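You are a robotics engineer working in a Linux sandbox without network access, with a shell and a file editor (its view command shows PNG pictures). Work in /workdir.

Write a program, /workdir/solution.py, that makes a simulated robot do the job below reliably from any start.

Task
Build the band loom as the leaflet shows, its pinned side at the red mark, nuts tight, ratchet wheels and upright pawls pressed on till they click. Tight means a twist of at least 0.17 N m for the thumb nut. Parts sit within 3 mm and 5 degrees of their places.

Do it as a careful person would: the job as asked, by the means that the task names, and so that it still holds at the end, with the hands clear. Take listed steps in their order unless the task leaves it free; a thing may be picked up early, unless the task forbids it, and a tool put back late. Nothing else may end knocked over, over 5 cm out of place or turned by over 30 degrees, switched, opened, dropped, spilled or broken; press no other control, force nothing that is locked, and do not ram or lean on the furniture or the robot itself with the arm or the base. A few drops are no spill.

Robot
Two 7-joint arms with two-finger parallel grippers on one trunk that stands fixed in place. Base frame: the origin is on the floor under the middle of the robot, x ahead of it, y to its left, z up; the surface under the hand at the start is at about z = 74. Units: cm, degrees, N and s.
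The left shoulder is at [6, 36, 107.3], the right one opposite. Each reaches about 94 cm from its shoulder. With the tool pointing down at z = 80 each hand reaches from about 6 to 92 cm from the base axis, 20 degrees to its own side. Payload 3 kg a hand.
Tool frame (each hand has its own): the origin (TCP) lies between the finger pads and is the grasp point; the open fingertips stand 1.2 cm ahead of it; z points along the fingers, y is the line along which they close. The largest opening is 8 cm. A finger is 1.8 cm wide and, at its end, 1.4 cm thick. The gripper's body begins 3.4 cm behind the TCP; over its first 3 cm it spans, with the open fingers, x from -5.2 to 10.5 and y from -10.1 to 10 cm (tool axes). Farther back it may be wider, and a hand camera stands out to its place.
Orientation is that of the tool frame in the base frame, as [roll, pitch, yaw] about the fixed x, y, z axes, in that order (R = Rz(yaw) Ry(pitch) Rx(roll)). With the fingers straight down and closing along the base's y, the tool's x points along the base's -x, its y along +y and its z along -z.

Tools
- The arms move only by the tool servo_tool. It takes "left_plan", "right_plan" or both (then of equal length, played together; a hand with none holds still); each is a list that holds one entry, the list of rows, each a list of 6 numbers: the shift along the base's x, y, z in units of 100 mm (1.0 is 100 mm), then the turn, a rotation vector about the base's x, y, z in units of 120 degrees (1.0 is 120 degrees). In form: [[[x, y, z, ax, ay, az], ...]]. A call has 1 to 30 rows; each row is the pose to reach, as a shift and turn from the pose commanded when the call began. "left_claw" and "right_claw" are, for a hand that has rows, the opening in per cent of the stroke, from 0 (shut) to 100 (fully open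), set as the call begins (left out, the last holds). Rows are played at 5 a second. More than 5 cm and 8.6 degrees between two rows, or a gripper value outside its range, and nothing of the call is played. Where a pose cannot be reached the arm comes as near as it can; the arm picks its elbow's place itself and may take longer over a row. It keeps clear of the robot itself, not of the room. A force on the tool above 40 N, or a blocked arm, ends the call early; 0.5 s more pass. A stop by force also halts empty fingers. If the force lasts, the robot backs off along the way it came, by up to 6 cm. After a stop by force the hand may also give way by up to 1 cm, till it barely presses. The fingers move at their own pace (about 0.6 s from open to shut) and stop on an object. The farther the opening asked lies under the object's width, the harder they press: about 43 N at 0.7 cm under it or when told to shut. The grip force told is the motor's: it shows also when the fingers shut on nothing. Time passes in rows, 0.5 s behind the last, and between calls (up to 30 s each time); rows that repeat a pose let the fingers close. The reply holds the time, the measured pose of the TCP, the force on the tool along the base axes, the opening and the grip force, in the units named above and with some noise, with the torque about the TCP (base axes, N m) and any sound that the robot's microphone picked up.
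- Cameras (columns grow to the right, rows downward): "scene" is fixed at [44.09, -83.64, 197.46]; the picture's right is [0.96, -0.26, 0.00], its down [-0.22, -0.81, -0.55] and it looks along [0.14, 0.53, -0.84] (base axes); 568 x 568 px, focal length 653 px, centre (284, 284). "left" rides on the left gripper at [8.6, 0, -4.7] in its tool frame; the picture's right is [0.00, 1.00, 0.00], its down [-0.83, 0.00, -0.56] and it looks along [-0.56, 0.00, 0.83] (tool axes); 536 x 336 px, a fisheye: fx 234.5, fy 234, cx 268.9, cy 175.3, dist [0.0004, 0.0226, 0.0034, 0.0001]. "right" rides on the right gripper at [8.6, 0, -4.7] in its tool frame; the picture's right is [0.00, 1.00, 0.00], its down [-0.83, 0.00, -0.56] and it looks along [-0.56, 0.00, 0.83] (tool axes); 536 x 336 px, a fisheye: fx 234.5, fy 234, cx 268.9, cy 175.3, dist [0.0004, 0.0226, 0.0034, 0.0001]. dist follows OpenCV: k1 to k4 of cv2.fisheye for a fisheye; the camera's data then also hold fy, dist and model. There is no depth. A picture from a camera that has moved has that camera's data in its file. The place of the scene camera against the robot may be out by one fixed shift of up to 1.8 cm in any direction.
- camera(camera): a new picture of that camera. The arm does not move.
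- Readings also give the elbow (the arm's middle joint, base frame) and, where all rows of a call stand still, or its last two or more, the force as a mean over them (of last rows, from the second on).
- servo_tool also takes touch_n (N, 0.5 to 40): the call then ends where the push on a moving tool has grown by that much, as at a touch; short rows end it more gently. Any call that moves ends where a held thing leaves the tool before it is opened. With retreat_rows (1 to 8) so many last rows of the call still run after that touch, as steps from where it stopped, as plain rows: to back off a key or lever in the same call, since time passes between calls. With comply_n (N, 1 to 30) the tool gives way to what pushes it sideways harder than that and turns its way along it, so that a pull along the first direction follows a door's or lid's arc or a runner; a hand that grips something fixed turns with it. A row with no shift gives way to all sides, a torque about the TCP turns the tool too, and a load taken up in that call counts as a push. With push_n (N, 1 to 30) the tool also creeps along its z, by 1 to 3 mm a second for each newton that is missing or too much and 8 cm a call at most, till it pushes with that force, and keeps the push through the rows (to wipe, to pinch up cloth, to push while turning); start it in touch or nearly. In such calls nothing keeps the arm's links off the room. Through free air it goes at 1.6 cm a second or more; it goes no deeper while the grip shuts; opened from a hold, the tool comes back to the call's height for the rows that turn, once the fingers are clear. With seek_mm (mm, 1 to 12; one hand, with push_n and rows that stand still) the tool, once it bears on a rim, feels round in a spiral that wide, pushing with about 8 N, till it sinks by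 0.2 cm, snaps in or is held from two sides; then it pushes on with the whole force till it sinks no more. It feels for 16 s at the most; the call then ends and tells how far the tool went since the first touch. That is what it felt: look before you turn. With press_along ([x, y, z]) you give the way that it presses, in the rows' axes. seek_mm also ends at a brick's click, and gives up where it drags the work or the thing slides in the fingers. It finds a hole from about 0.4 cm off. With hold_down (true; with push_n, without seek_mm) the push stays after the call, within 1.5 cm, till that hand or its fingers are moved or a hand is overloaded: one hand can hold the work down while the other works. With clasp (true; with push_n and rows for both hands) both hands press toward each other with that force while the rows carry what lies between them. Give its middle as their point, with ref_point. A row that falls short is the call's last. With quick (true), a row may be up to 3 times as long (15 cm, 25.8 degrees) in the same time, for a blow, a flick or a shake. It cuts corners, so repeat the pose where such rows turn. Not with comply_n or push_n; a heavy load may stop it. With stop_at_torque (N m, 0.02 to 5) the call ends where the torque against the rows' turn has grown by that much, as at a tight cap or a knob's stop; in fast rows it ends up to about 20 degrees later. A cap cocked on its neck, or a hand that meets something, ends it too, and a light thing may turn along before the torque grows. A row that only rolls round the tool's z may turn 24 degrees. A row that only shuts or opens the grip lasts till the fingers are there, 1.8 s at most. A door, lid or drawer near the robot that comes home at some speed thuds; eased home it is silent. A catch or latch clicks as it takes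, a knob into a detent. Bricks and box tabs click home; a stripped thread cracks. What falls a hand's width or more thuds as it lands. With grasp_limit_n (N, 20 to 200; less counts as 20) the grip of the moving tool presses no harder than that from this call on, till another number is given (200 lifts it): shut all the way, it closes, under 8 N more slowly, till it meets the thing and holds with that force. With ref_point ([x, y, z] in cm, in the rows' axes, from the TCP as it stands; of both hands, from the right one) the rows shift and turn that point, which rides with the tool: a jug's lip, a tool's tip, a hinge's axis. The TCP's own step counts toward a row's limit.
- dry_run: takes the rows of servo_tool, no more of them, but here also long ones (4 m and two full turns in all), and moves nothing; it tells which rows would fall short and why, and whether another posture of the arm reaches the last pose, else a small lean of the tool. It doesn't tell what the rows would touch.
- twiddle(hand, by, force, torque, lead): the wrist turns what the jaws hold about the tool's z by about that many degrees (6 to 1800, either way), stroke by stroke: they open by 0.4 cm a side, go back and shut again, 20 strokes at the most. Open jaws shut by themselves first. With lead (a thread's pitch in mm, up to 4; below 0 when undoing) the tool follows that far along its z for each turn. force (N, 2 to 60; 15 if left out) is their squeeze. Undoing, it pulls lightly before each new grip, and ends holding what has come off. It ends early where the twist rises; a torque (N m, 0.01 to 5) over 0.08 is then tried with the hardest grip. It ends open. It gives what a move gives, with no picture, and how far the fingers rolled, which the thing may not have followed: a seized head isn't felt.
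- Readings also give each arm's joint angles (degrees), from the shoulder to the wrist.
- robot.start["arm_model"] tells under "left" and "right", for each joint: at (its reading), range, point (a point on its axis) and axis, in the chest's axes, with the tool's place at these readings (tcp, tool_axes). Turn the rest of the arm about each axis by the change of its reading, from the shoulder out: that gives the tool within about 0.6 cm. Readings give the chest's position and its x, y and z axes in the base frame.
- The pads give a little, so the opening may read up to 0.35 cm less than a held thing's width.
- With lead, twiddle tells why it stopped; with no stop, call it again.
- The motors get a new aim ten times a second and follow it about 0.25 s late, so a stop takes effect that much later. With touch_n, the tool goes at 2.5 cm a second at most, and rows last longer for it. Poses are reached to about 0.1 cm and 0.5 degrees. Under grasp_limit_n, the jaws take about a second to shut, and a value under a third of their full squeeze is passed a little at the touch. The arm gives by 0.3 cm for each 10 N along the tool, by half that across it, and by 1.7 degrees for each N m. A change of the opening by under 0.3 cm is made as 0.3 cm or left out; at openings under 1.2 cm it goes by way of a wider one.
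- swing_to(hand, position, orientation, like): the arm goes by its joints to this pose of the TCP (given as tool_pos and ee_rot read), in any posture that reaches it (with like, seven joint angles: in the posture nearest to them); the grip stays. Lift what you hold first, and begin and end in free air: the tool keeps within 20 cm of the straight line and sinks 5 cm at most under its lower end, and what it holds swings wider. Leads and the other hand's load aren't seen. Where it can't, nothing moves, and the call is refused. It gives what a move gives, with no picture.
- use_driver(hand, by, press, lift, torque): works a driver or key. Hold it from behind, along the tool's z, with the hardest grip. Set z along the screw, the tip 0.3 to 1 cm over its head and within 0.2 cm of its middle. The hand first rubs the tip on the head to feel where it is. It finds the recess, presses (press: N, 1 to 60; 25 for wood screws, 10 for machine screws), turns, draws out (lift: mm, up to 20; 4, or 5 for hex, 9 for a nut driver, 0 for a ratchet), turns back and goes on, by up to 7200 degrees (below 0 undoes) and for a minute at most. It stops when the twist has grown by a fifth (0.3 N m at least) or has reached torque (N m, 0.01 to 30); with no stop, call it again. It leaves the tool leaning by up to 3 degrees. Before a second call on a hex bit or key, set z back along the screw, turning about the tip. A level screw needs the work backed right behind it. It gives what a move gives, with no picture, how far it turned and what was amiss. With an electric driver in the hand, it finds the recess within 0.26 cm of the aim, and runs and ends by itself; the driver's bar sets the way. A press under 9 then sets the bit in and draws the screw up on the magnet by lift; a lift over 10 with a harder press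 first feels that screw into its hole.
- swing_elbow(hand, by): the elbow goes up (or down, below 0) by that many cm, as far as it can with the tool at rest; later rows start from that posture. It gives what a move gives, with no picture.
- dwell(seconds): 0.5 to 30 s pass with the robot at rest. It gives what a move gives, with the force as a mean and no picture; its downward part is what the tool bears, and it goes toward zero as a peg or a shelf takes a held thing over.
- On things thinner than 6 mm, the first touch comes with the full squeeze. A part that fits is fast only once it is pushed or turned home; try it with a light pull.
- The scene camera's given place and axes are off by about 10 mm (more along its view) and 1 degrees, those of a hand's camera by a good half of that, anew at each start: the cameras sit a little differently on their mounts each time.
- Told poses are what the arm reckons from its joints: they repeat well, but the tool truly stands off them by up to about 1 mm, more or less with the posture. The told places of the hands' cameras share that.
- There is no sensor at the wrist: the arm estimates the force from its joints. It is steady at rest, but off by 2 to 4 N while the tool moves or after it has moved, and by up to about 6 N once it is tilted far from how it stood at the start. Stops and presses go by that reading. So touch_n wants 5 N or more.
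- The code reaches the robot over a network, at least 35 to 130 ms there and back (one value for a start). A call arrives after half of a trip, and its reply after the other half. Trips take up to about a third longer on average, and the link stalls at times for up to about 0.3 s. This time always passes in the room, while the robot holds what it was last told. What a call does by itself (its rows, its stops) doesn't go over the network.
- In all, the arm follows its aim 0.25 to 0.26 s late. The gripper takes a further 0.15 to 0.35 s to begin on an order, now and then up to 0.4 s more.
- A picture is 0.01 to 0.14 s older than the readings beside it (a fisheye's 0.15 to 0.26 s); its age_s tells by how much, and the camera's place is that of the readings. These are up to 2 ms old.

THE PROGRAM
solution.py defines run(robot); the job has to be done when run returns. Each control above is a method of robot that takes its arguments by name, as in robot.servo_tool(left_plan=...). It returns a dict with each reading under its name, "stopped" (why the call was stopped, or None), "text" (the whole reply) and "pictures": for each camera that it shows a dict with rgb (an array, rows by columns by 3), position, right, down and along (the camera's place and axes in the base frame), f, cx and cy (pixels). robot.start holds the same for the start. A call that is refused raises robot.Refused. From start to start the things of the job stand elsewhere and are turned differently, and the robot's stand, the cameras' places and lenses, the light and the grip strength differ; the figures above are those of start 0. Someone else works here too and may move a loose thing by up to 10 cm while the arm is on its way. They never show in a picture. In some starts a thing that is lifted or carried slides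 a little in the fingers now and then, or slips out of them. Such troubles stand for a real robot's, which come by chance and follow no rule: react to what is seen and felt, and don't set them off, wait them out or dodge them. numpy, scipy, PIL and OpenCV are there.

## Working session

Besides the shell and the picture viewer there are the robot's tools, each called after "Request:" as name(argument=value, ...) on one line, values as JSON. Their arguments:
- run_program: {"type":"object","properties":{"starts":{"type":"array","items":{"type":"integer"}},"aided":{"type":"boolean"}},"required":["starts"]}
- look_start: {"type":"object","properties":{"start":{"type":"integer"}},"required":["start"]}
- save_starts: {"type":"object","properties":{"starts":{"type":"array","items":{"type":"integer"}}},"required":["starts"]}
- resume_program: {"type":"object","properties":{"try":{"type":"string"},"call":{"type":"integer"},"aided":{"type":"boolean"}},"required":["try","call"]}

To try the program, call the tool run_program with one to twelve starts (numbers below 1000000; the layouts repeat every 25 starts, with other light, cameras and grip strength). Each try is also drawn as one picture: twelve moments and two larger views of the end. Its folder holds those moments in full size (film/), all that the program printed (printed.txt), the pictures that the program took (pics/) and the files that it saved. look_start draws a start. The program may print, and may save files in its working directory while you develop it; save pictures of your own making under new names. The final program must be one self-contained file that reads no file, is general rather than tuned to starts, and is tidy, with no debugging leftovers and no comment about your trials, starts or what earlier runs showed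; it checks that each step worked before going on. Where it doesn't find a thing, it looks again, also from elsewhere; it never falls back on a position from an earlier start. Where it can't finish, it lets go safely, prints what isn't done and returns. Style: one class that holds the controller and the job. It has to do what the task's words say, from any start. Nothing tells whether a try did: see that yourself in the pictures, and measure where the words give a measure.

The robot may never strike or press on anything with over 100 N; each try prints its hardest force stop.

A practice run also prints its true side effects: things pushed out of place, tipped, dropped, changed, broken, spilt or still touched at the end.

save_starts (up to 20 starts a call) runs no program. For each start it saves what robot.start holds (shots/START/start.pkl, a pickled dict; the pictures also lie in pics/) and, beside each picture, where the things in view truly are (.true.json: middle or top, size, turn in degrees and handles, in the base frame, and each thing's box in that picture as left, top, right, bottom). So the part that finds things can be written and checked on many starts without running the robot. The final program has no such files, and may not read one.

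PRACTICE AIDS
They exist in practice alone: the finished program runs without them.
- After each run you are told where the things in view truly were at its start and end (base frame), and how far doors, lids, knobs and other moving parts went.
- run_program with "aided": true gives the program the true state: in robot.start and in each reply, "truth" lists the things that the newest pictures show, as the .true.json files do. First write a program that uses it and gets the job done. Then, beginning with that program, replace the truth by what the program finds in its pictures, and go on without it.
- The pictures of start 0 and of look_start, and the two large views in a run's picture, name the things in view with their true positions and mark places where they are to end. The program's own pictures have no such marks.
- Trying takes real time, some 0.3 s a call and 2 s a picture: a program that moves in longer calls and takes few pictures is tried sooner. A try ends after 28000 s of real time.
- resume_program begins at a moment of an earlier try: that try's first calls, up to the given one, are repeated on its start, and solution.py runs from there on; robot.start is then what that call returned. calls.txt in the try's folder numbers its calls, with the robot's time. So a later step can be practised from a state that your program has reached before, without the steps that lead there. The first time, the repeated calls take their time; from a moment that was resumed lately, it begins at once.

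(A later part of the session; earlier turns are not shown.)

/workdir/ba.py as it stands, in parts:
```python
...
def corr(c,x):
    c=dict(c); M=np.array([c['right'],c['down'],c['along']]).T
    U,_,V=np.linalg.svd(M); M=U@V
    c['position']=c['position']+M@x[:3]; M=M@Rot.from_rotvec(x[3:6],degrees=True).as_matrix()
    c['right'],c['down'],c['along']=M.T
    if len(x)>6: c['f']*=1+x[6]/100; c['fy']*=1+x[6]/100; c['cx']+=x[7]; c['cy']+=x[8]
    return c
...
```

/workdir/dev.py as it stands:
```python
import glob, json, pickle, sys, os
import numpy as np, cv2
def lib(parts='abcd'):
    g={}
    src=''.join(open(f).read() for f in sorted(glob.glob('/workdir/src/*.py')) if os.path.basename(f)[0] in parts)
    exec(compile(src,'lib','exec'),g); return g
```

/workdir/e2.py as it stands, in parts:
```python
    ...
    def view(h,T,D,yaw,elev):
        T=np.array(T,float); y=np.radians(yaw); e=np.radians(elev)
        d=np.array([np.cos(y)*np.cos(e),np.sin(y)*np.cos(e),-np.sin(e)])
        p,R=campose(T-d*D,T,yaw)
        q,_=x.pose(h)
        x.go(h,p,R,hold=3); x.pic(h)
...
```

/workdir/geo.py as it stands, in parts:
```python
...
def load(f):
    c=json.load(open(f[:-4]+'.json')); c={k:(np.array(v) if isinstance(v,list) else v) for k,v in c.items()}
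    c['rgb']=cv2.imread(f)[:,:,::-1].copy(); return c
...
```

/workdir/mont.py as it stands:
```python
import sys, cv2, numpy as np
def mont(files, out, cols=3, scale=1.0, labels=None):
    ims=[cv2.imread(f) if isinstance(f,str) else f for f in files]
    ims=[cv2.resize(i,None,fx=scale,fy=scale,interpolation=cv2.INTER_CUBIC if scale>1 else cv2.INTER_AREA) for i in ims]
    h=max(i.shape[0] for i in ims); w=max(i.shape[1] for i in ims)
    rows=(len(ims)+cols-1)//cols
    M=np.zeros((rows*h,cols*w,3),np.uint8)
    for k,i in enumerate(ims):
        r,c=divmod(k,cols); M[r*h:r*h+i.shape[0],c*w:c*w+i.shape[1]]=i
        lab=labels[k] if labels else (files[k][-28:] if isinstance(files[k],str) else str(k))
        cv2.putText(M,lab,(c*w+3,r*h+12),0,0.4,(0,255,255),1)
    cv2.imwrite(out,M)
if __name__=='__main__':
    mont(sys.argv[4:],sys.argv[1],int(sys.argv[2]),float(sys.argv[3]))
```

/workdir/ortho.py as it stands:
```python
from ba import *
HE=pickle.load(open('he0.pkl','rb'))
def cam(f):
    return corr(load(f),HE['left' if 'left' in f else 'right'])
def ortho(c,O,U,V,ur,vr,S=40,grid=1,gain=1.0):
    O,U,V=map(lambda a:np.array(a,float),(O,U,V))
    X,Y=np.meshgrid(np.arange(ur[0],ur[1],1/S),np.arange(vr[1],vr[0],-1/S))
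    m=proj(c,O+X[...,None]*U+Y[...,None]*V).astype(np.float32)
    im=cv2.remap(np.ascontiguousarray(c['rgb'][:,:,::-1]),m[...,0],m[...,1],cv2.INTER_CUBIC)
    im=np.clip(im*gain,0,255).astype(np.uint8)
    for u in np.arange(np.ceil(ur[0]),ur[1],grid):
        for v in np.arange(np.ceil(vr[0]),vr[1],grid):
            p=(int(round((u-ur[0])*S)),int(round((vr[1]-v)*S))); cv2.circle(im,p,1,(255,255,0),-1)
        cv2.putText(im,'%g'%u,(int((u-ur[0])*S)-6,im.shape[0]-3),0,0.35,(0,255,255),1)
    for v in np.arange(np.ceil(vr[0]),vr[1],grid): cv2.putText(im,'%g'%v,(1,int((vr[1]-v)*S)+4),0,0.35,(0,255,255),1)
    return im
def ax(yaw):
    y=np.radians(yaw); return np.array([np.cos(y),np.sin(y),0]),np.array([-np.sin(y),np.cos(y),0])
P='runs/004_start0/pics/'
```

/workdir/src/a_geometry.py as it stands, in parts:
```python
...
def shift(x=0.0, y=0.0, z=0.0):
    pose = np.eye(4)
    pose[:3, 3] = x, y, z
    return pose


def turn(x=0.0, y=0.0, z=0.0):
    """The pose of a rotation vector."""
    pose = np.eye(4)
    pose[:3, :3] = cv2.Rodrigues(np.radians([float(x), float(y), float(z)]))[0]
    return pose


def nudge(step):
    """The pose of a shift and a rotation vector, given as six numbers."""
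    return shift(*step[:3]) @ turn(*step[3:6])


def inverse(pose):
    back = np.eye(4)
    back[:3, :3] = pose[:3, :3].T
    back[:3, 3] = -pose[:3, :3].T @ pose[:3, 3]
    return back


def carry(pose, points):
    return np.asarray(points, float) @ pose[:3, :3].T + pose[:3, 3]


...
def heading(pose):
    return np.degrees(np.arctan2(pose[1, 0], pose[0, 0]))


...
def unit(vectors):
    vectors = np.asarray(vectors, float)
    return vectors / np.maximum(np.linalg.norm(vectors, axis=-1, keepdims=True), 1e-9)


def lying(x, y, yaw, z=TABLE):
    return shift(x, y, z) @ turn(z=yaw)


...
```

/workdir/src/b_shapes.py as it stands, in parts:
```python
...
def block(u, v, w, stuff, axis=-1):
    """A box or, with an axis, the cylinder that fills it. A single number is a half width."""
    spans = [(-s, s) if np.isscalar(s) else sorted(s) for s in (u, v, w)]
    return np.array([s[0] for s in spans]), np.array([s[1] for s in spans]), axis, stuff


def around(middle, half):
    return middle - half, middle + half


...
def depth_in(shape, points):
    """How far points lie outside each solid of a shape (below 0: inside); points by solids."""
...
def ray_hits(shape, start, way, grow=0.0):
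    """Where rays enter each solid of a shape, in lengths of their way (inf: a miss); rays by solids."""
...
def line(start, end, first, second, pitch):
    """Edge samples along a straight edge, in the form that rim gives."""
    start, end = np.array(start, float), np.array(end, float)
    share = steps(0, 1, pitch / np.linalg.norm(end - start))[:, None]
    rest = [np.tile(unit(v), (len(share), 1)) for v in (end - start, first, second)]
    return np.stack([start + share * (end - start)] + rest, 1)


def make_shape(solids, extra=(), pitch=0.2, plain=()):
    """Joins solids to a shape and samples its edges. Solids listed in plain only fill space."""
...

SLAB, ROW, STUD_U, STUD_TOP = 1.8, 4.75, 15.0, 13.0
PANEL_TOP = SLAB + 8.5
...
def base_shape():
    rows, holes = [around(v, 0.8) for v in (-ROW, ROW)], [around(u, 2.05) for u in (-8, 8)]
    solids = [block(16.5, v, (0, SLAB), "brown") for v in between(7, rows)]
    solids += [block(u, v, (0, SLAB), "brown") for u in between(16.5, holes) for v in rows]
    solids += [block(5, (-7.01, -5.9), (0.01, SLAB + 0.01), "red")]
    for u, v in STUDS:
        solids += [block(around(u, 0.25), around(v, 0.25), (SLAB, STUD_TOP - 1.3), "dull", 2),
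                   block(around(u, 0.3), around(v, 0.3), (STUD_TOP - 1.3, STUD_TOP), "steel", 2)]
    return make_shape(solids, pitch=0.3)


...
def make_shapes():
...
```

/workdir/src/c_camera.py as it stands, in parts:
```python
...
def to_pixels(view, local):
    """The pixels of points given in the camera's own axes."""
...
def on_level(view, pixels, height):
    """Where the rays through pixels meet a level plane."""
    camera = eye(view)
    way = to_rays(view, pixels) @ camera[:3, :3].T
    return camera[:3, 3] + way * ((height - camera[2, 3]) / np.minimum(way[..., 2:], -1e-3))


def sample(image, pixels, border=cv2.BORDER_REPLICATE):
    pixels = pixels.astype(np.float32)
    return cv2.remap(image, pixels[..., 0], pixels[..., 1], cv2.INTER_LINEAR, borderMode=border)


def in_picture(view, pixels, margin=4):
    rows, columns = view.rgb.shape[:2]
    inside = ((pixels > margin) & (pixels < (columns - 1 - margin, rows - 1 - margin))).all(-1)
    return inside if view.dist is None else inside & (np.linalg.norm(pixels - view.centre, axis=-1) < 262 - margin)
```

View /workdir/v/m.png

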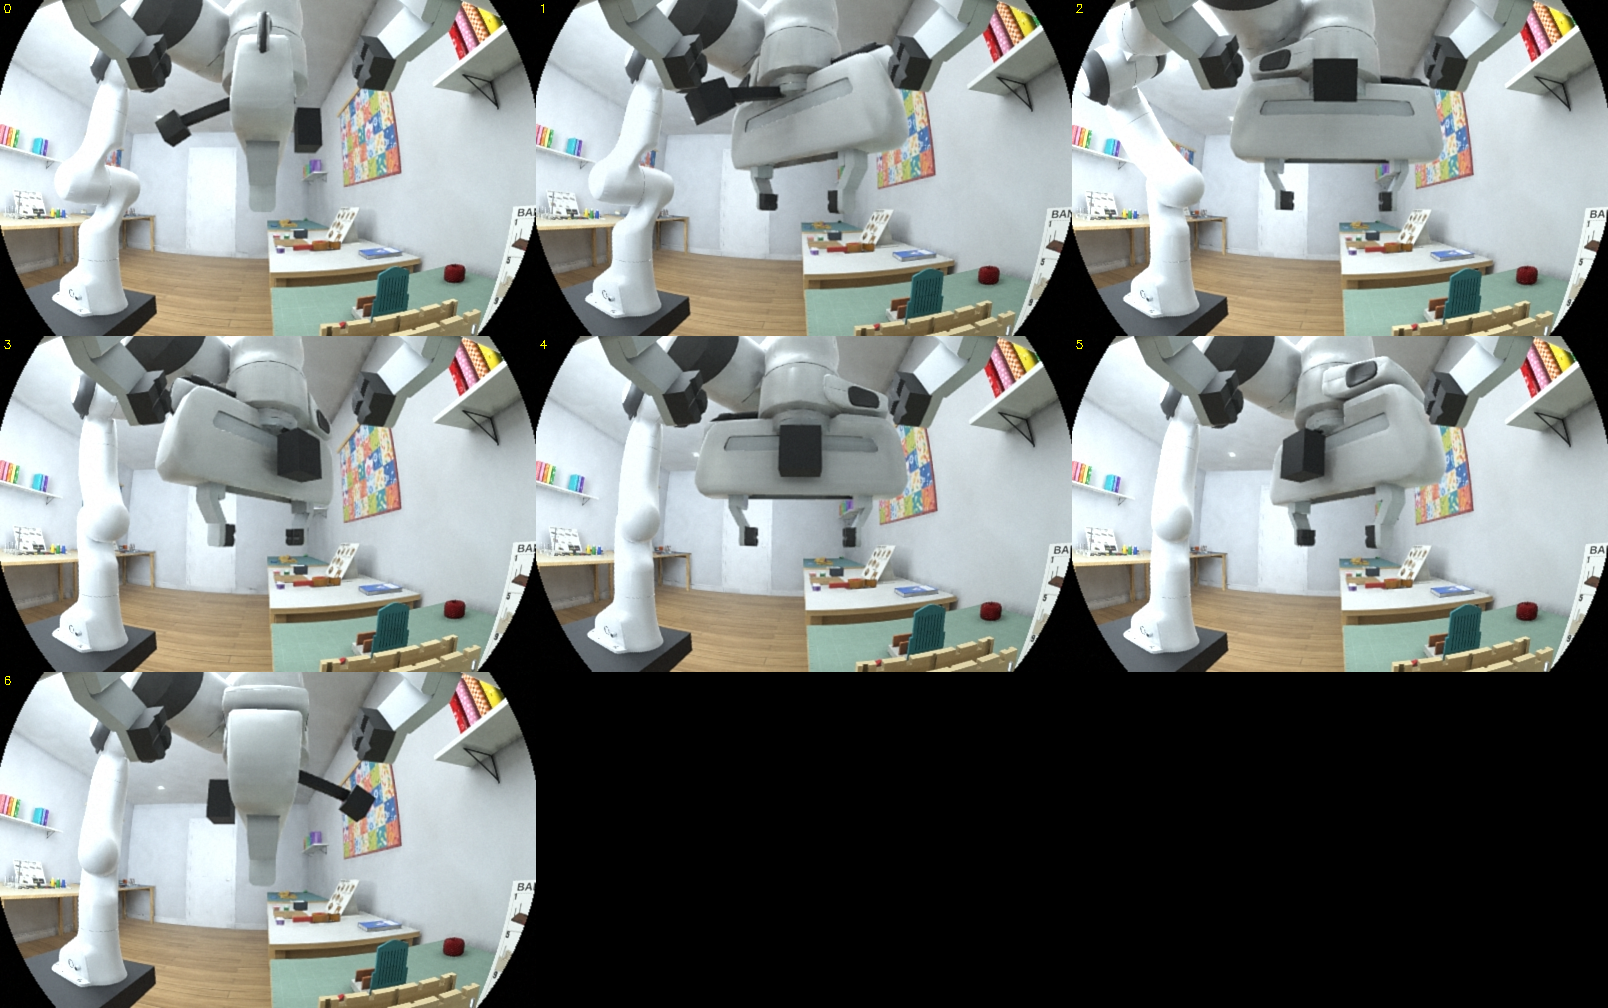

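```bash
cd /workdir; python3 -c "
from ortho import *
L=pickle.load(open('runs/006_start0/log.pkl','rb'))
ims=[]
for i,U,off in ((47,0,0),(53,0,0),(49,1,0),(51,1,0)):
    e=L[i]; c=corr(e['pic'],HE['right']); R=Rot.from_euler('xyz',e['read']['left_ee_rot'],degrees=True).as_matrix()
    ims.append(ortho(c,e['read']['left_tool_pos'],R[:,U],-R[:,2],(-12,12),(-2,16),S=36,gain=1.1))
cv2.imwrite('v/a.png',np.vstack([np.hstack(ims[:2]),np.hstack(ims[2:])]))
"
cat > src/d_fit.py <<'E'

# ---------------------------------------------------------------- fitting shapes to pictures

REACH_PX, STEP_PX = 14.0, 0.5
OFFSETS = np.arange(-REACH_PX, REACH_PX + STEP_PX / 2, STEP_PX)


def outline(shape, camera):
    """The edge samples of a shape that face a camera at this place in the shape's frame."""
    found = [shape.edges]
    for k in shape.round:
        along = np.eye(3)[shape.axis[k]]
        flat = (camera - shape.middle[k]) * (1 - along)
        radius, distance = shape.half[k] @ (1 - along) / 2, np.linalg.norm(flat)
        if distance > 1.2 * radius:
            for side in (-1, 1):
                out = flat * radius / distance ** 2 + side * np.cross(along, flat / distance) * np.sqrt(1 - (radius / distance) ** 2)
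                middle, half = shape.middle[k] + radius * out, shape.half[k] * along
                edge = line(middle - half, middle + half, flat, -flat, shape.pitch)
                edge[:, 2:] += 1e-3 * out
                found.append(edge[depth_in(shape, edge[:, 0] + 0.004 * out).min(1) > 0])
    edges = np.concatenate(found)
    return edges[(((camera - edges[:, :1]) * edges[:, 2:]).sum(2) > 0).any(1)]


def hidden(points, camera, things, own=None, grow=0.12):
    """Which points the things hide from a camera. A thing is a shape and its pose."""
    shut = np.zeros(len(points), bool)
    for k, (shape, pose) in enumerate(things):
        back = inverse(pose)
        start = carry(back, camera)
        way = carry(back, points) - start
        bounds = Record(middle=(shape.low + shape.high)[None] / 2, half=(shape.high - shape.low)[None] / 2, axis=np.array([-1]))
        near = np.flatnonzero(~shut & (ray_hits(bounds, start, way, grow)[:, 0] < 1))
        if len(near):
            hit = ray_hits(shape, start, way[near], -0.003 if k == own else grow).min(1)
            shut[near] = (1 - hit) * np.linalg.norm(way[near], axis=1) > (0.05 if k == own else 4 * grow)
    return shut


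def trace(view, things, which):
    """The visible edge samples of things[which] in a view, and how sharply the picture changes across each."""
    shape, pose = things[which]
    camera = eye(view)
    edges = outline(shape, carry(inverse(pose), camera[:3, 3]))
    to_camera = inverse(camera) @ pose
    pixels = to_pixels(view, carry(to_camera, edges[:, 0]))
    keep = in_picture(view, pixels)
    keep[keep] = ~hidden(carry(pose, edges[keep, 0]), camera[:3, 3], things, which)
    edges, pixels = edges[keep], pixels[keep]
    if len(edges) < 4:
        return None
    local = carry(to_camera, edges[:, 0])
    slopes = np.stack([to_pixels(view, local + 1e-3 * axis) - pixels for axis in np.eye(3)], 2) / 1e-3
    along = np.einsum("nij,nj->ni", slopes, edges[:, 1] @ to_camera[:3, :3].T)
    span = np.linalg.norm(along, axis=1) * shape.pitch
    along = unit(along)
    normal = along[:, ::-1] * (1, -1)
    outward = np.einsum("nij,nj->ni", slopes, edges[:, 2:].sum(1) @ to_camera[:3, :3].T)
    normal *= np.where((outward * normal).sum(1) < 0, -1, 1)[:, None]
    weight = np.clip(span / 3, 0.05, 1)
    first, second = cKDTree(pixels).query_pairs(5, output_type="ndarray").T
    apart = np.abs(((pixels[first] - pixels[second]) * normal[first]).sum(1))
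    crowded = (apart > 0.5) & (apart < 2.6) & (np.abs((normal[first] * normal[second]).sum(1)) > 0.96)
    weight[np.concatenate([first[crowded], second[crowded]])] *= 0.15
    spots = pixels[:, None] + OFFSETS[:, None] * normal[:, None]
    colour = sum(sample(view.image, spots + side * along[:, None]) for side in (-1, 0, 1)) / 3
    change = np.zeros(colour.shape[:2])
    change[:, 1:-1] = np.linalg.norm(colour[:, 2:] - colour[:, :-2], axis=2)
    pull = np.einsum("ni,nij->nj", normal, slopes)
    own = pull @ to_camera[:3, :3]
    return Record(pixels=pixels, normal=normal, weight=weight, change=change, colour=colour, edges=edges,
                  by_thing=np.hstack([own, np.radians(np.cross(edges[:, 0], own))]),
                  by_camera=-np.hstack([pull, np.radians(np.cross(local, pull))]))


def nearest_edge(change, expected, window):
    """For each sample the offset of the best edge near the expected one, and how clear that edge is."""
    peak = np.zeros_like(change)
    peak[:, 1:-1] = change[:, 1:-1] * (change[:, 1:-1] >= change[:, :-2]) * (change[:, 1:-1] > change[:, 2:])
    merit = np.sqrt(peak) * np.maximum(0, 1 - ((OFFSETS - expected[:, None]) / window) ** 2)
    rows, best = np.arange(len(change)), np.clip(merit.argmax(1), 2, len(OFFSETS) - 3)
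    before, top, after = (change[rows, best + k] for k in (-2, 0, 2))
    fine = np.clip((before - after) / np.minimum(before - 2 * top + after, -1e-6), -1, 1)
    return OFFSETS[best] + fine * STEP_PX, np.clip((top - 2.5) / 8, 0, 1) * (merit.max(1) > 0)


def search(change, weight, slope, spread, tries=1500):
    """The step of the unknowns, within about twice their spread, that lays the samples on the most edges."""
    chosen = np.random.default_rng(0).choice(len(weight), min(len(weight), 300), replace=False, p=weight / weight.sum())
    change, slope = np.sqrt(change[chosen]).astype(np.float32), slope[chosen] * spread
    chance = np.random.default_rng(1)
    best, rows = np.zeros((1, len(spread))), np.arange(len(chosen))
    reach = np.sqrt((slope ** 2).sum(1).mean())
    for scale in (1.0, 0.4, 0.15):
        blur = np.clip(0.3 * reach * scale, 0.3, 2.0) / STEP_PX
        smooth = cv2.GaussianBlur(change, (2 * int(2 * blur) + 3, 1), blur)
        smooth -= smooth.mean(1, keepdims=True)
        smooth[:, [0, -1]] = 0
        pool = np.vstack([best, best[chance.integers(len(best), size=tries)] + scale * chance.normal(size=(tries, len(spread)))])
        index = np.clip(np.rint((pool @ slope.T + REACH_PX) / STEP_PX).astype(int), 0, len(OFFSETS) - 1)
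        merit = smooth[rows, index].mean(1) - 0.004 * (pool ** 2).sum(1)
        best = pool[np.argsort(-merit)[:8]]
    return best[0] * spread


def settle(change, weight, slope, spread, offset, start, windows):
    """Robust least squares for a step of the unknowns. The prior lies at -offset with the given spread."""
    step = start
    for window in windows:
        found, clear = nearest_edge(change, slope @ step, window)
        for _ in range(3):
            miss = found - slope @ step
            trust = weight * clear / (1 + (miss / (0.25 * window)) ** 2) ** 2 / 0.8 ** 2
            normal = slope.T @ (slope * trust[:, None]) + np.diag(spread ** -2.0)
            step = np.linalg.solve(normal, slope.T @ (trust * found) - offset / spread ** 2)
    miss = found - slope @ step
    met = (np.abs(miss) < 1.0) * clear
    return Record(step=step, miss=miss, met=met, share=float(met @ weight / weight.sum()), support=float(met @ weight),
                  doubt=np.sqrt(np.diag(np.linalg.inv(normal))))

E
```

```text
(no output)
```

View /workdir/v/a.png

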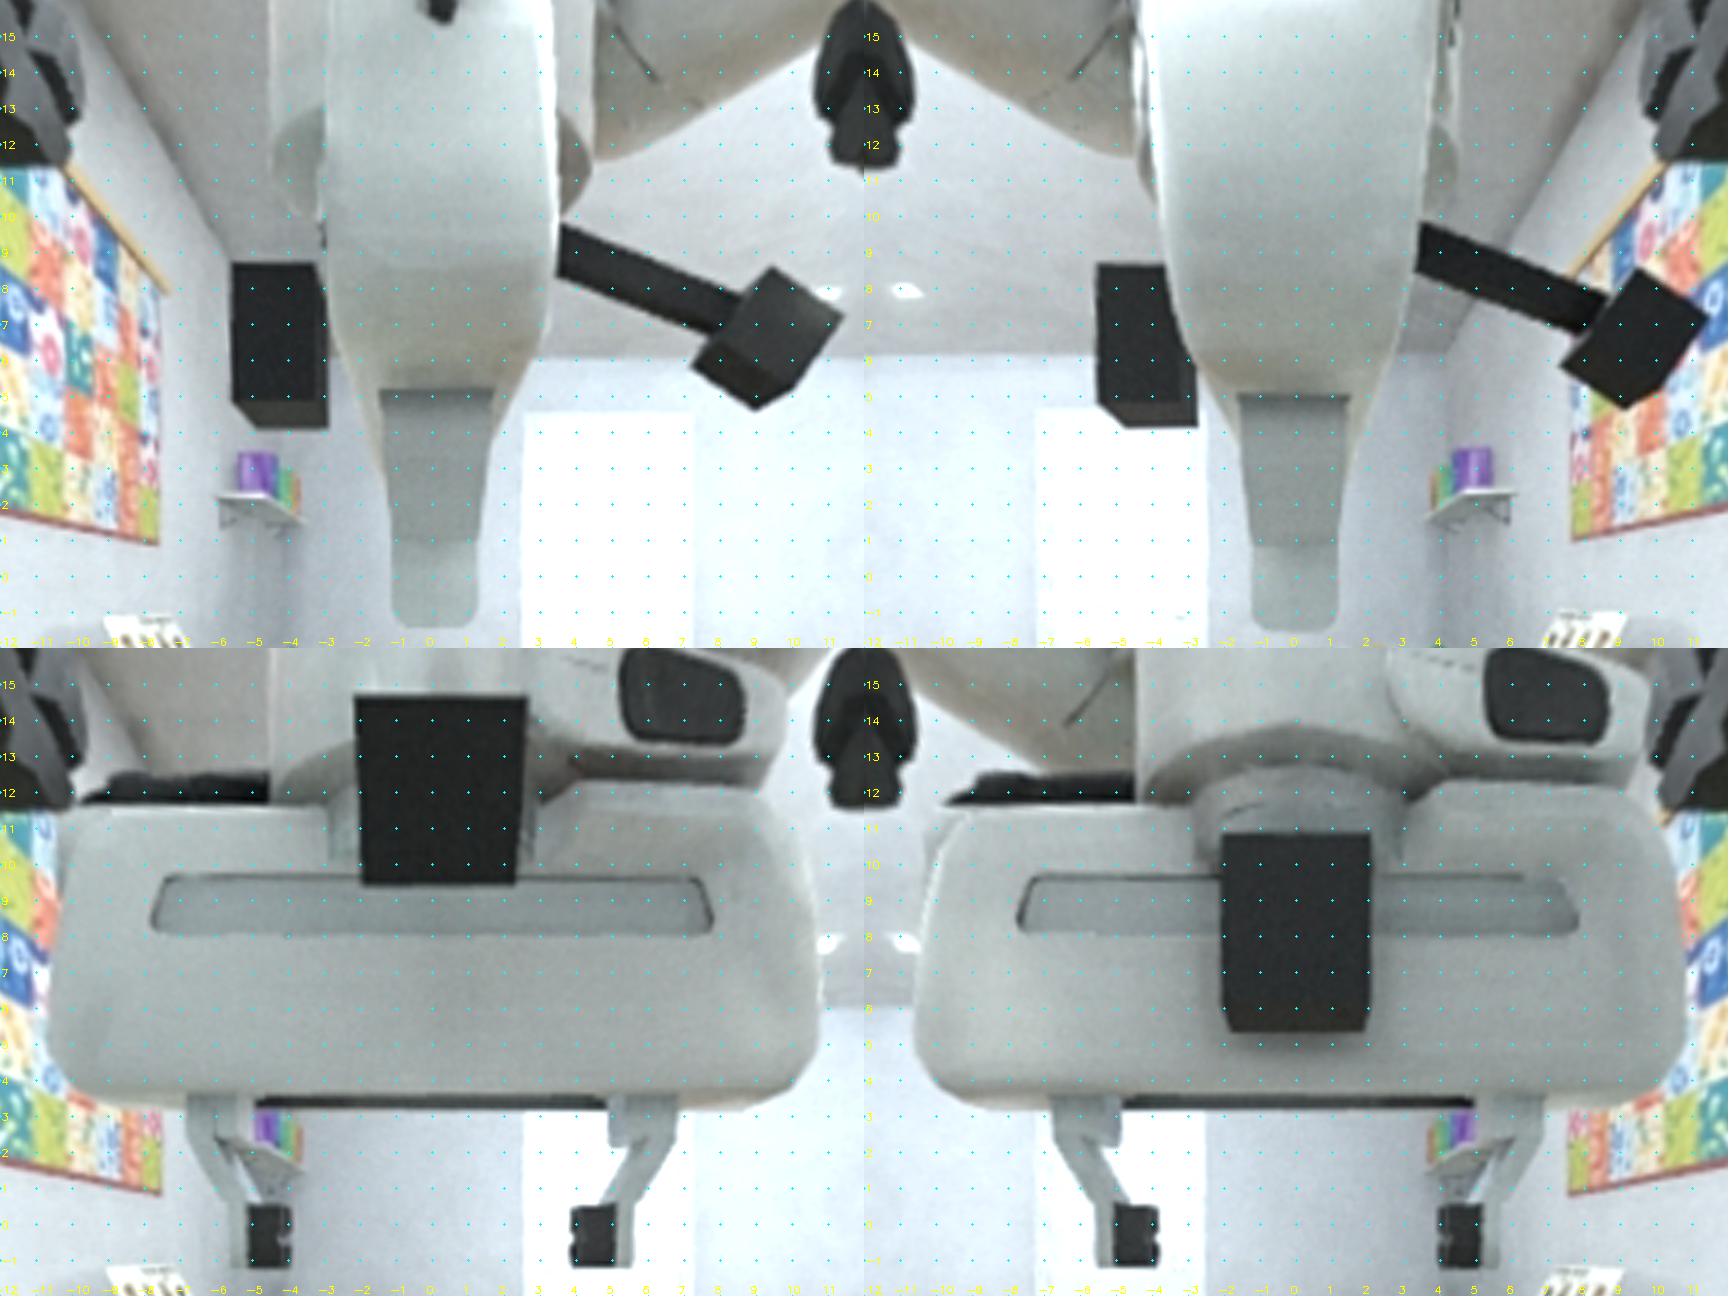

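```bash
cd /workdir; cat >> src/b_shapes.py <<'E'

def hand_shape(width):
    """The gripper in its tool frame, with the fingers this far apart; the first six solids are the fingers."""
    solids = []
    for side in (-1, 1):
        inner = side * width / 2
        solids += [block(0.9, (inner, inner + side * 1.45), (-0.7, 1.2), "hand"),
                   block(1.0, (inner + side * 0.6, inner + side * 2.2), (-2.0, -0.7), "hand"),
                   block(1.1, (inner + side * 0.6, inner + side * 2.7), (-3.4, -2.0), "hand")]
    solids += [block(2.0, 10.1, (-4.6, -3.4), "hand"), block(2.5, 10.3, (-6.5, -4.6), "hand"),
               block(3.2, 10.3, (-11.5, -6.5), "hand"), block((-5.3, -2.0), 1.7, (-8.4, -4.3), "hand"),
               block((7.2, 11.2), 1.7, (-8.4, -4.4), "hand"), block((2.5, 7.2), 0.8, (-10.0, -6.5), "hand"),
               block(4.6, (-4.6, 9.6), (-17.0, -11.5), "hand"), block(5.5, 5.5, (-27.0, -17.0), "hand", 2)]
    return make_shape(solids, plain=range(len(solids)))


def finger_shade(width):
    """What hides things from the hand's own camera."""
    solids = [block(2.2, 10.1, (-6.0, -3.2), "hand")]
    for side in (-1, 1):
        inner = side * width / 2
        solids += [block(0.9, (inner, inner + side * 1.45), (-0.8, 1.2), "hand"),
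                   block(1.1, (inner + side * 0.4, inner + side * 2.7), (-3.4, -0.7), "hand")]
    return make_shape(solids, plain=range(len(solids)))

E
cat > t1.py <<'E'
import dev,pickle,time,sys
globals().update(dev.lib('abcd'))
S=make_shapes()
L=pickle.load(open('runs/006_start0/log.pkl','rb'))
NOM=shift(8.6,0,-4.7)@turn(y=-34.2)@turn(z=90)
M={h:Record(pose=NOM.copy()) for h in HANDS}
def mkview(e):
    p=e['pic']; h=e['hand']; c=np.eye(4); c[:3,:3]=Rotation.from_matrix(np.array([p['right'],p['down'],p['along']]).T).as_matrix(); c[:3,3]=p['position']
    told=shift(*((8.578,0.067,-4.755) if h=='left' else (8.615,-0.056,-4.592)))@turn(y=-34.215)@turn(z=90)
    return Record(rgb=p['rgb'],image=p['rgb'].astype(np.float32),focus=np.array([p['f'],p['fy']]),centre=np.array([p['cx'],p['cy']]),dist=np.array(p['dist']),tool=c@inverse(told),mount=M[h],width=e['read'][h+'_width'],hand=h)
V=[mkview(e) for e in L]
def overlay(view,things,which,scale=3,fit=None,crop=True):
    im=cv2.resize(np.ascontiguousarray(view.rgb[:,:,::-1]),None,fx=scale,fy=scale,interpolation=cv2.INTER_CUBIC); P=[]
    for w in which:
        t=trace(view,things,w)
        if t is None: continue
        f,c=nearest_edge(t.change,np.zeros(len(t.weight)),2.0)
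        for p,ff,cc in zip(t.pixels,f,c):
            q=(p+.5)*scale-.5; P.append(q)
            cv2.circle(im,tuple(np.rint(q*16).astype(int)),12,(0,255,0) if abs(ff)<0.6 and cc>0.3 else (255,0,255),-1,cv2.LINE_AA,4)
    if crop and P:
        P=np.array(P); a=np.maximum(P.min(0)-15,0).astype(int); b=(P.max(0)+15).astype(int); im=im[a[1]:b[1],a[0]:b[0]]
    return im
def calib(views,pose,mount,shape,others=()):
    spread=np.array([1,1,.1,.1,.1,2]+[.4]*3+[.5]*3); total=np.zeros(12)
    for it,win in enumerate([(8,5,3),(4,2.5),(2.5,1.5),(1.5,1.2)]):
        T=[trace(v,[(shape,pose),(finger_shade(v.width),v.tool)]+list(others),0) for v in views]
        ch=np.vstack([t.change for t in T]); w=np.concatenate([t.weight for t in T]); J=np.vstack([np.hstack([t.by_thing,t.by_camera]) for t in T])
        s0=np.zeros(12)
        if it==0: s0=search(ch,w,J,np.array([.1,.1,.01,.01,.01,.3,.4,.4,.4,.3,.3,.3]))
        r=settle(ch,w,J,spread,total,s0,win); total+=r.step
        pose=pose@nudge(r.step[:6]); mount.pose=mount.pose@nudge(r.step[6:])
    print('share %.2f'%r.share,'total',total.round(3),'doubt',r.doubt.round(3))
    k=0
    for t in T:
        n=len(t.weight); rr=settle(t.change,t.weight,t.by_thing,np.array([1,1,.1,.1,.1,2]),np.zeros(6),np.zeros(6),(2,1.5)); print('   ',n,rr.step.round(3),'%.2f'%rr.share,np.median(abs(rr.miss)).round(2))
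    return pose
if __name__=='__main__':
    t=time.time()
    p=calib(V[:12],lying(72.5,-10,-90),M['right'],S['base']); print(time.time()-t)
    p2=calib(V[28:36],lying(72.5,-10,-90),M['left'],S['base'],[(S['pinned'],lying(72.3,11.75,-1,75.8))])
    pickle.dump({h:M[h].pose for h in HANDS},open('mount0.pkl','wb'))
    cv2.imwrite('v/a.png',overlay(V[1],[(S['base'],p),(finger_shade(8),V[1].tool)],[0],4))
E
python3 t1.py
```

```text
share 0.89 total [-0.014  0.088  0.191 -0.037  0.056  0.025 -0.239  0.287  0.713 -0.506
 -0.172 -0.61 ] doubt [0.005 0.004 0.016 0.031 0.029 0.035 0.018 0.016 0.013 0.025 0.039 0.028]
    1063 [ 0.021  0.005 -0.032  0.034  0.007  0.017] 0.88 0.25
    1010 [-0.001  0.005 -0.023  0.015 -0.017  0.019] 0.82 0.31
    696 [ 0.042 -0.01   0.039  0.011 -0.012 -0.017] 0.90 0.24
    740 [ 0.005  0.013  0.032  0.022  0.028 -0.056] 0.91 0.3
    1095 [-0.029  0.017 -0.043  0.039  0.043  0.051] 0.88 0.22
    928 [ 0.018  0.005 -0.009  0.016 -0.001  0.004] 0.86 0.24
    1005 [-0.008  0.005  0.003  0.029  0.005 -0.007] 0.87 0.24
    567 [-0.012 -0.012  0.013  0.025  0.046  0.007] 0.92 0.18
    913 [-0.003  0.019 -0.032  0.044  0.014 -0.031] 0.91 0.25
    607 [-0.03   0.043  0.001  0.007  0.021 -0.028] 0.97 0.22
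    929 [ 0.022  0.023 -0.024  0.025 -0.009 -0.015] 0.91 0.22
    1036 [-0.026  0.047 -0.055  0.02  -0.011  0.079] 0.94 0.25
0.6897327899932861
share 0.89 total [-0.012 -0.004  0.137 -0.01  -0.046  0.105 -0.051  0.668 -0.431  0.08
  0.75  -0.353] doubt [0.007 0.008 0.022 0.044 0.039 0.052 0.02  0.027 0.017 0.037 0.043 0.043]
    1060 [ 0.022 -0.014  0.005 -0.005  0.003  0.023] 0.86 0.25
    972 [-0.015 -0.028 -0.     0.005  0.007  0.005] 0.89 0.24
    923 [-0.016  0.004  0.024 -0.011  0.047 -0.005] 0.86 0.26
    732 [-0.005 -0.016  0.043 -0.016  0.035 -0.007] 0.92 0.2
    1089 [ 0.001  0.029 -0.009  0.031 -0.016  0.02 ] 0.92 0.25
    910 [-0.016  0.012  0.005  0.016 -0.009 -0.022] 0.92 0.21
    1059 [ 0.023  0.004 -0.038  0.046 -0.021  0.001] 0.89 0.26
    748 [-0.012  0.018 -0.012  0.024 -0.008  0.029] 0.96 0.21
```

View /workdir/v/a.png

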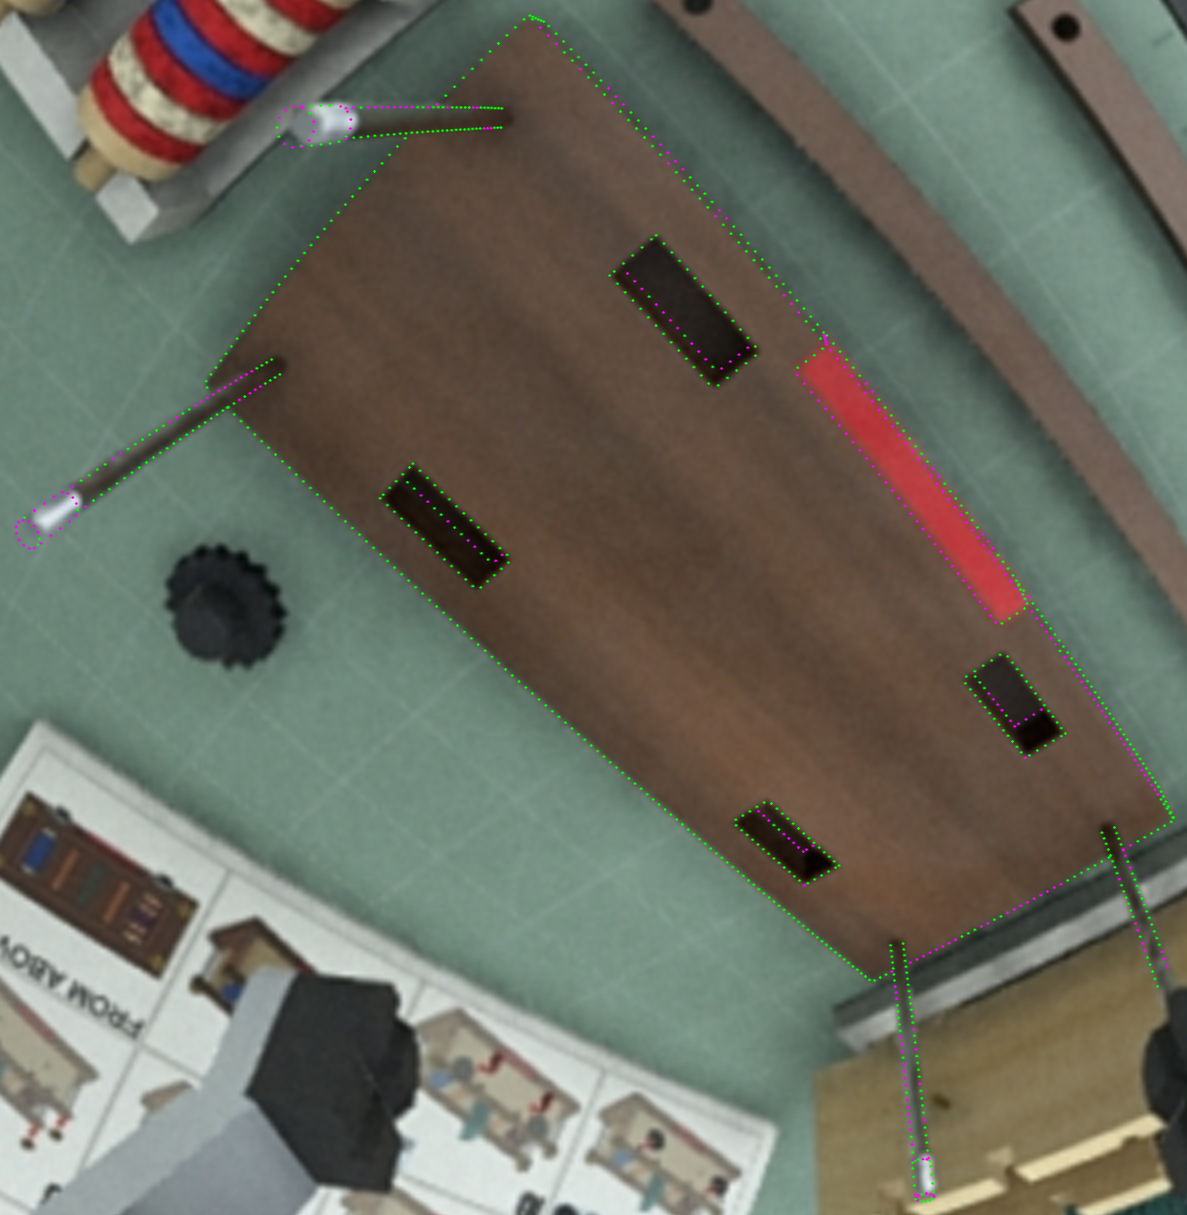

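```bash
cd /workdir; sed -i 's/^SLAB, ROW, STUD_U, STUD_TOP = 1.8/SLAB, ROW, STUD_U, STUD_TOP = 2.0/' src/b_shapes.py; cat > t2.py <<'E'
from t1 import *
import t1
G=make_shape.__globals__
def solids_of(s): return [(m-h,m+h,a,st) for m,h,a,st in zip(s.middle,s.half,s.axis,s.stuff)]
def dimcols(shape,t):
    """columns: derivative of each sample's image offset by each face coordinate / radius"""
    P=t.edges[:,0]; g=t.by_thing[:,:3]; cols={}
    d=np.abs(depth_in(shape,P)); 
    for i in range(len(P)):
        k=d[i].argmin()
        if d[i,k]>0.02: continue
        ax=shape.axis[k]; n=t.edges[i,2:]
        if ax<0:
            for nn in n:
                a=abs(nn).argmax()
                if abs(nn[a])<0.99: continue
                val=P[i,a]; sym=(a==0) or (a==1 and abs(shape.low[1]+shape.high[1])<0.1)
                key=('uvw'[a],round(abs(val) if sym else val,2)); cols.setdefault(key,np.zeros(len(P)))[i]+=g[i,a]*(np.sign(val) if sym else 1)
        else:
            o=(P[i]-shape.middle[k]); o[ax]=0; r=np.linalg.norm(o)
            cols.setdefault(('r',round(r,2)),np.zeros(len(P)))[i]+=g[i]@o/max(r,1e-6)
            if abs(n[1,ax])>.9:
                cols.setdefault(('end'+'uvw'[ax],round(P[i,ax],2)),np.zeros(len(P)))[i]+=g[i,ax]
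            for a in range(3):
                if a!=ax and abs(shape.middle[k,a])>0.5: cols.setdefault(('c'+'uvw'[a],round(abs(shape.middle[k,a]),2)),np.zeros(len(P)))[i]+=g[i,a]*np.sign(shape.middle[k,a])
    return cols
def dims(views,things,which,cam=False,sp=(1,1,.03,.05,.05,2),coarse=.3):
    things=list(things); total=np.zeros(6)
    for it,win in enumerate([(8,5,3),(4,2.5),(2.5,2)]):
        T=[trace(v,things+[(finger_shade(v.width),v.tool)],which) for v in views]; T=[t for t in T if t is not None]
        ch=np.vstack([t.change for t in T]); w=np.concatenate([t.weight for t in T]); J=np.vstack([t.by_thing for t in T])
        s0=search(ch,w,J,np.minimum(sp,[coarse]*3+[2]*3)) if it==0 else np.zeros(6)
        r=settle(ch,w,J,np.array(sp,float),total,s0,win); total+=r.step
        things[which]=(things[which][0],things[which][1]@nudge(r.step))
    T=[trace(v,things+[(finger_shade(v.width),v.tool)],which) for v in views]; T=[t for t in T if t is not None]
    C=[dimcols(things[which][0],t) for t in T]; keys=sorted(set(k for c in C for k in c))
    D=np.vstack([np.stack([c.get(k,np.zeros(len(t.weight))) for k in keys],1) for c,t in zip(C,T)])
    ch=np.vstack([t.change for t in T]); w=np.concatenate([t.weight for t in T]); J=np.vstack([t.by_thing for t in T])
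    col=np.vstack([t.colour for t in T]); c0=len(OFFSETS)//2
    pol=np.sign(col[:,c0+3].sum(1)-col[:,c0-3].sum(1))[:,None]
    spread=np.r_[sp,[.1]*len(keys),.3]; J=np.hstack([J,D,pol]); off=np.r_[total,np.zeros(len(keys)+1)]
    if cam:
        J=np.hstack([J,np.vstack([t.by_camera for t in T])]); spread=np.r_[spread,[.3]*6]; off=np.r_[off,np.zeros(6)]
    r=settle(ch,w,J,spread,off,np.zeros(len(spread)),(4,3,2,1.5))
    p=things[which][1]@nudge(r.step[:6])
    print('pose',p[:3,3].round(3),round(heading(p),2),'share %.2f'%r.share,'rms',np.median(abs(r.miss)).round(2),'polarity',r.step[6+len(keys)].round(3),r.step[7+len(keys):].round(3))
    print('   '+' | '.join('%s%g>%.3f(%.0f)'%(k[0],k[1],k[1]+r.step[6+i],1000*r.doubt[6+i]) for i,k in enumerate(keys) if r.doubt[6+i]<0.06))
    return p
if __name__=='__main__':
    for h,p in pickle.load(open('mount0.pkl','rb')).items(): M[h].pose=p
    dims(V[:12],[(S['base'],lying(72.5,-10,-90))],0,True,(1,1,.1,.1,.1,2))
    dims(V[28:36],[(S['base'],lying(72.5,-10,-90)),(S['pinned'],lying(72.3,11.75,-1,75.8))],0,True,(1,1,.1,.1,.1,2))
E
python3 t1.py | grep share; python3 t2.py
```

```text
share 0.86 total [-0.015  0.089 -0.024 -0.032  0.054  0.005 -0.242  0.283  0.728 -0.506
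share 0.84 total [-0.008 -0.011 -0.053 -0.006 -0.033  0.088 -0.045  0.67  -0.43   0.071
pose [72.596 -9.988 74.081] -90.01 share 0.92 rms 0.2 polarity -0.129 [ 0.005  0.026 -0.006  0.032 -0.014  0.006]
   cu15>15.000(9) | cv4.75>4.748(5) | endw11.7>11.689(41) | endw13>12.877(40) | r0.25>0.283(4) | r0.3>0.267(7) | u5>4.993(12) | u5.95>5.946(10) | u10.05>10.057(10) | u16.5>16.501(8) | v3.95>3.945(7) | v5.55>5.547(7) | v5.9>6.020(8) | v7>7.002(5) | v7.01>7.040(9) | w0>0.158(39) | w0.01>0.192(41) | w2>1.921(39) | w2.01>1.965(39)
pose [72.494 -9.991 74.122] -89.89 share 0.92 rms 0.2 polarity -0.104 [-0.022  0.063 -0.049  0.058  0.044 -0.013]
   cu15>14.982(14) | cv4.75>4.738(7) | endw11.7>11.673(43) | endw13>12.927(43) | r0.25>0.262(7) | r0.3>0.232(9) | u5>4.999(16) | u5.95>5.962(14) | u10.05>10.056(14) | u16.5>16.507(14) | v3.95>3.958(9) | v5.55>5.548(10) | v5.9>6.025(12) | v7>7.009(7) | v7.01>7.049(13) | w0>0.182(43) | w0.01>0.201(51) | w2>1.891(40) | w2.01>1.969(42)
```

```bash
cd /workdir; python3 - <<'E'
import re
s=open('src/b_shapes.py').read()
s=s.replace('block(16.5, v, (0, SLAB), "brown")','block(16.5, v, (0.2, SLAB), "brown")').replace('block(u, v, (0, SLAB), "brown")','block(u, v, (0.2, SLAB), "brown")').replace('block(5, (-7.01, -5.9), (0.01, SLAB + 0.01), "red")','block(5, (-7.03, -6.02), (0.2, SLAB + 0.03), "red")')
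s=s.replace('around(u, 0.25), around(v, 0.25)','around(u, 0.28), around(v, 0.28)').replace('around(u, 0.3), around(v, 0.3)','around(u, 0.26), around(v, 0.26)')
open('src/b_shapes.py','w').write(s)
E
python3 t1.py | grep -A1 share; cat > t3.py <<'E'
from t2 import *
from mont import mont
for h,p in pickle.load(open('mount0.pkl','rb')).items(): M[h].pose=p
def show(views,things,which,scale=3): return [overlay(v,things+[(finger_shade(8),v.tool)],which,scale) for v in views]
if __name__=='__main__':
    pan=[(S['pinned'],lying(72.3,11.75,-1,75.8)),(S['plain'],lying(72.4,17.8,179,75.8)),(S['panel rack'],lying(72.35,14.8,-1))]
    vs=V[36:43]+V[28:36]
    for k in range(3): pan[k]=(pan[k][0],dims(vs,pan,k,sp=(1,1,.1,.3,.1,2) if k<2 else (1,1,.01,.01,.01,2)))
    U=np.array([np.cos(np.radians(-98)),np.sin(np.radians(-98))]); Vv=np.array([-U[1],U[0]])
    c0=np.array([70.6,-32])+Vv*.75
    cr=[(S[n],lying(*(c0+U*u),-98,z)) for n,u,z in (('warp',0,76.9),('cloth',6,76.9),('roller',12,76.9),('roller',17,76.9),('cradle',8.3,74))]
    for k in range(5): cr[k]=(cr[k][0],dims(V[12:18],cr,k,sp=(1,1,.1,.05,.01,2) if k<4 else (1,1,.01,.01,.01,2)))
    bo=[(S['heddle'],lying(77.7,28.9,-91,74.4)),(S['board'],lying(77.8,33.9,-91,74.4)),(S['board'],lying(77.9,38.6,-91,74.4)),(S['board rack'],lying(77.8,33.8,-91))]
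    for k in range(4): bo[k]=(bo[k][0],dims(V[43:47]+V[36:40],bo+pan,k,sp=(1,1,.03,.3,2,2) if k<3 else (1,1,.01,.01,.01,2)))
    dims(V[18:22],[(S['wheel'],lying(88,-45.1,0))],0,sp=(1,1,.01,.01,.01,.01))
    c=on_level(V[23],np.array([268.,150.]),75); 
    ims=show([V[38],V[41]],pan,[0,1,2])+show([V[13],V[14]],cr,range(5))+show([V[44],V[46]],bo,range(4))
    mont(ims,'v/a.png',2,0.8)
E
python3 t3.py
```

```text
share 0.92 total [-0.013  0.093  0.001 -0.06   0.053  0.011 -0.245  0.32   0.711 -0.457
 -0.165 -0.604] doubt [0.005 0.004 0.016 0.031 0.029 0.033 0.017 0.016 0.013 0.025 0.038 0.026]
--
share 0.91 total [-0.016 -0.009 -0.028 -0.051 -0.034  0.122 -0.067  0.673 -0.445  0.07
  0.777 -0.355] doubt [0.007 0.007 0.022 0.044 0.039 0.051 0.02  0.027 0.017 0.037 0.043 0.043]
pose [72.304 11.771 75.788] -0.89 share 0.94 rms 0.27 polarity -0.089 []
   cu6.8>6.826(13) | cw4.7>4.572(48) | endv-1.85>-1.812(54) | r0.2>0.087(11) | u0.35>0.360(11) | u4.35>4.293(8) | u5.25>5.314(9) | u9.15>9.141(10) | u10>10.014(55) | u10.45>10.477(9) | u11.75>11.756(16) | u12.65>12.665(14) | u13.5>13.517(9) | v-0.75>-0.748(51) | v0.25>0.235(51) | v0.75>0.725(51) | w0>0.117(44) | w7.1>7.109(45) | w7.5>7.475(47) | w8.5>8.516(42)
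pose [72.403 17.782 75.791] 179.11 share 0.95 rms 0.27 polarity -0.123 []
   u0.35>0.358(10) | u4.35>4.290(9) | u5.25>5.319(9) | u9.15>9.144(11) | u10.45>10.478(10) | u11.75>11.757(13) | u12.65>12.696(12) | u13.5>13.521(9) | v0.25>0.239(14) | v0.75>0.728(3) | w0>0.032(50) | w7.1>7.103(48) | w7.5>7.446(49) | w8.5>8.511(46)
pose [72.376 14.759 74.   ] -0.94 share 0.95 rms 0.24 polarity 0.162 []
   u11>11.028(17) | v5.5>5.523(13) | w0>0.021(47) | w1.6>1.573(21)
pose [ 71.278 -32.177  76.973] -98.0 share 0.82 rms 0.41 polarity -0.207 []
   endv-7>-6.899(42) | endv-5.5>-5.501(42) | endv-3.9>-3.910(40) | endv-3>-3.019(40) | endv3>2.988(39) | endv3.9>3.812(41) | endv5.5>5.529(41) | r0.3>0.289(15) | r0.6>0.588(12) | r1.8>1.763(12) | r1.9>1.883(5)
pose [ 70.448 -38.104  76.944] -98.07 share 0.85 rms 0.31 polarity -0.178 []
   endv-7>-6.889(42) | endv-5.5>-5.516(40) | endv-3.9>-3.918(40) | endv-3>-2.954(39) | endv3>2.986(39) | endv3.9>3.767(41) | endv5.5>5.524(43) | r0.3>0.274(13) | r0.6>0.588(9) | r1.4>1.368(10) | r1.5>1.496(4)
pose [ 69.585 -44.024  76.956] -98.1 share 0.90 rms 0.31 polarity -0.336 []
   endv-5.5>-5.489(53) | endv-3.9>-3.870(53) | endv3.9>3.868(54) | endv5.5>5.491(55) | r0.4>0.422(11) | r0.7>0.689(5)
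pose [ 68.903 -48.974  76.945] -98.09 share 0.89 rms 0.31 polarity -0.239 []
   endv-5.5>-5.448(54) | endv-3.9>-3.873(54) | endv3.9>3.856(56) | endv5.5>5.463(55) | r0.4>0.443(12) | r0.7>0.690(7)
pose [ 70.144 -40.327  74.006] -98.04 share 0.98 rms 0.23 polarity -0.139 []
   u1.6>1.538(13) | u3>2.978(14) | u3.2>3.177(12) | u4.2>4.301(13) | u7.6>7.523(15) | u8.2>8.157(14) | u9>8.971(20) | u9.2>9.270(15) | u10.7>10.705(7) | v4>4.110(6) | v5.5>5.478(6) | w0>0.244(21) | w0.4>0.539(52) | w2.4>2.509(48) | w3.3>3.418(11)
pose [77.635 29.172 74.451] -91.41 share 0.93 rms 0.24 polarity -0.144 []
   u0.3>0.296(9) | v3.85>3.864(13) | v4.45>4.468(15) | w8.3>8.303(31)
pose [77.724 33.964 74.402] -91.46 share 0.90 rms 0.26 polarity 0.213 []
   u0.4>0.343(9) | v4.45>4.419(30) | w5>5.020(40)
pose [77.869 38.429 74.397] -91.45 share 0.94 rms 0.27 polarity 0.285 []
   u0.4>0.325(8) | v4.45>4.413(28) | w5>4.978(43)
pose [77.848 33.127 74.001] -91.36 share 0.60 rms 0.6 polarity -0.166 []
   u7>7.015(15) | v5.5>5.317(14) | w0>-0.026(38) | w1.6>1.697(39)
pose [ 88.061 -45.162  74.002] 0.0 share 0.59 rms 0.53 polarity 0.013 []
   endw0>0.094(26) | endw0.8>0.852(27) | endw2.3>2.338(18) | r1.1>1.118(14) | r2.3>2.354(12)
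```

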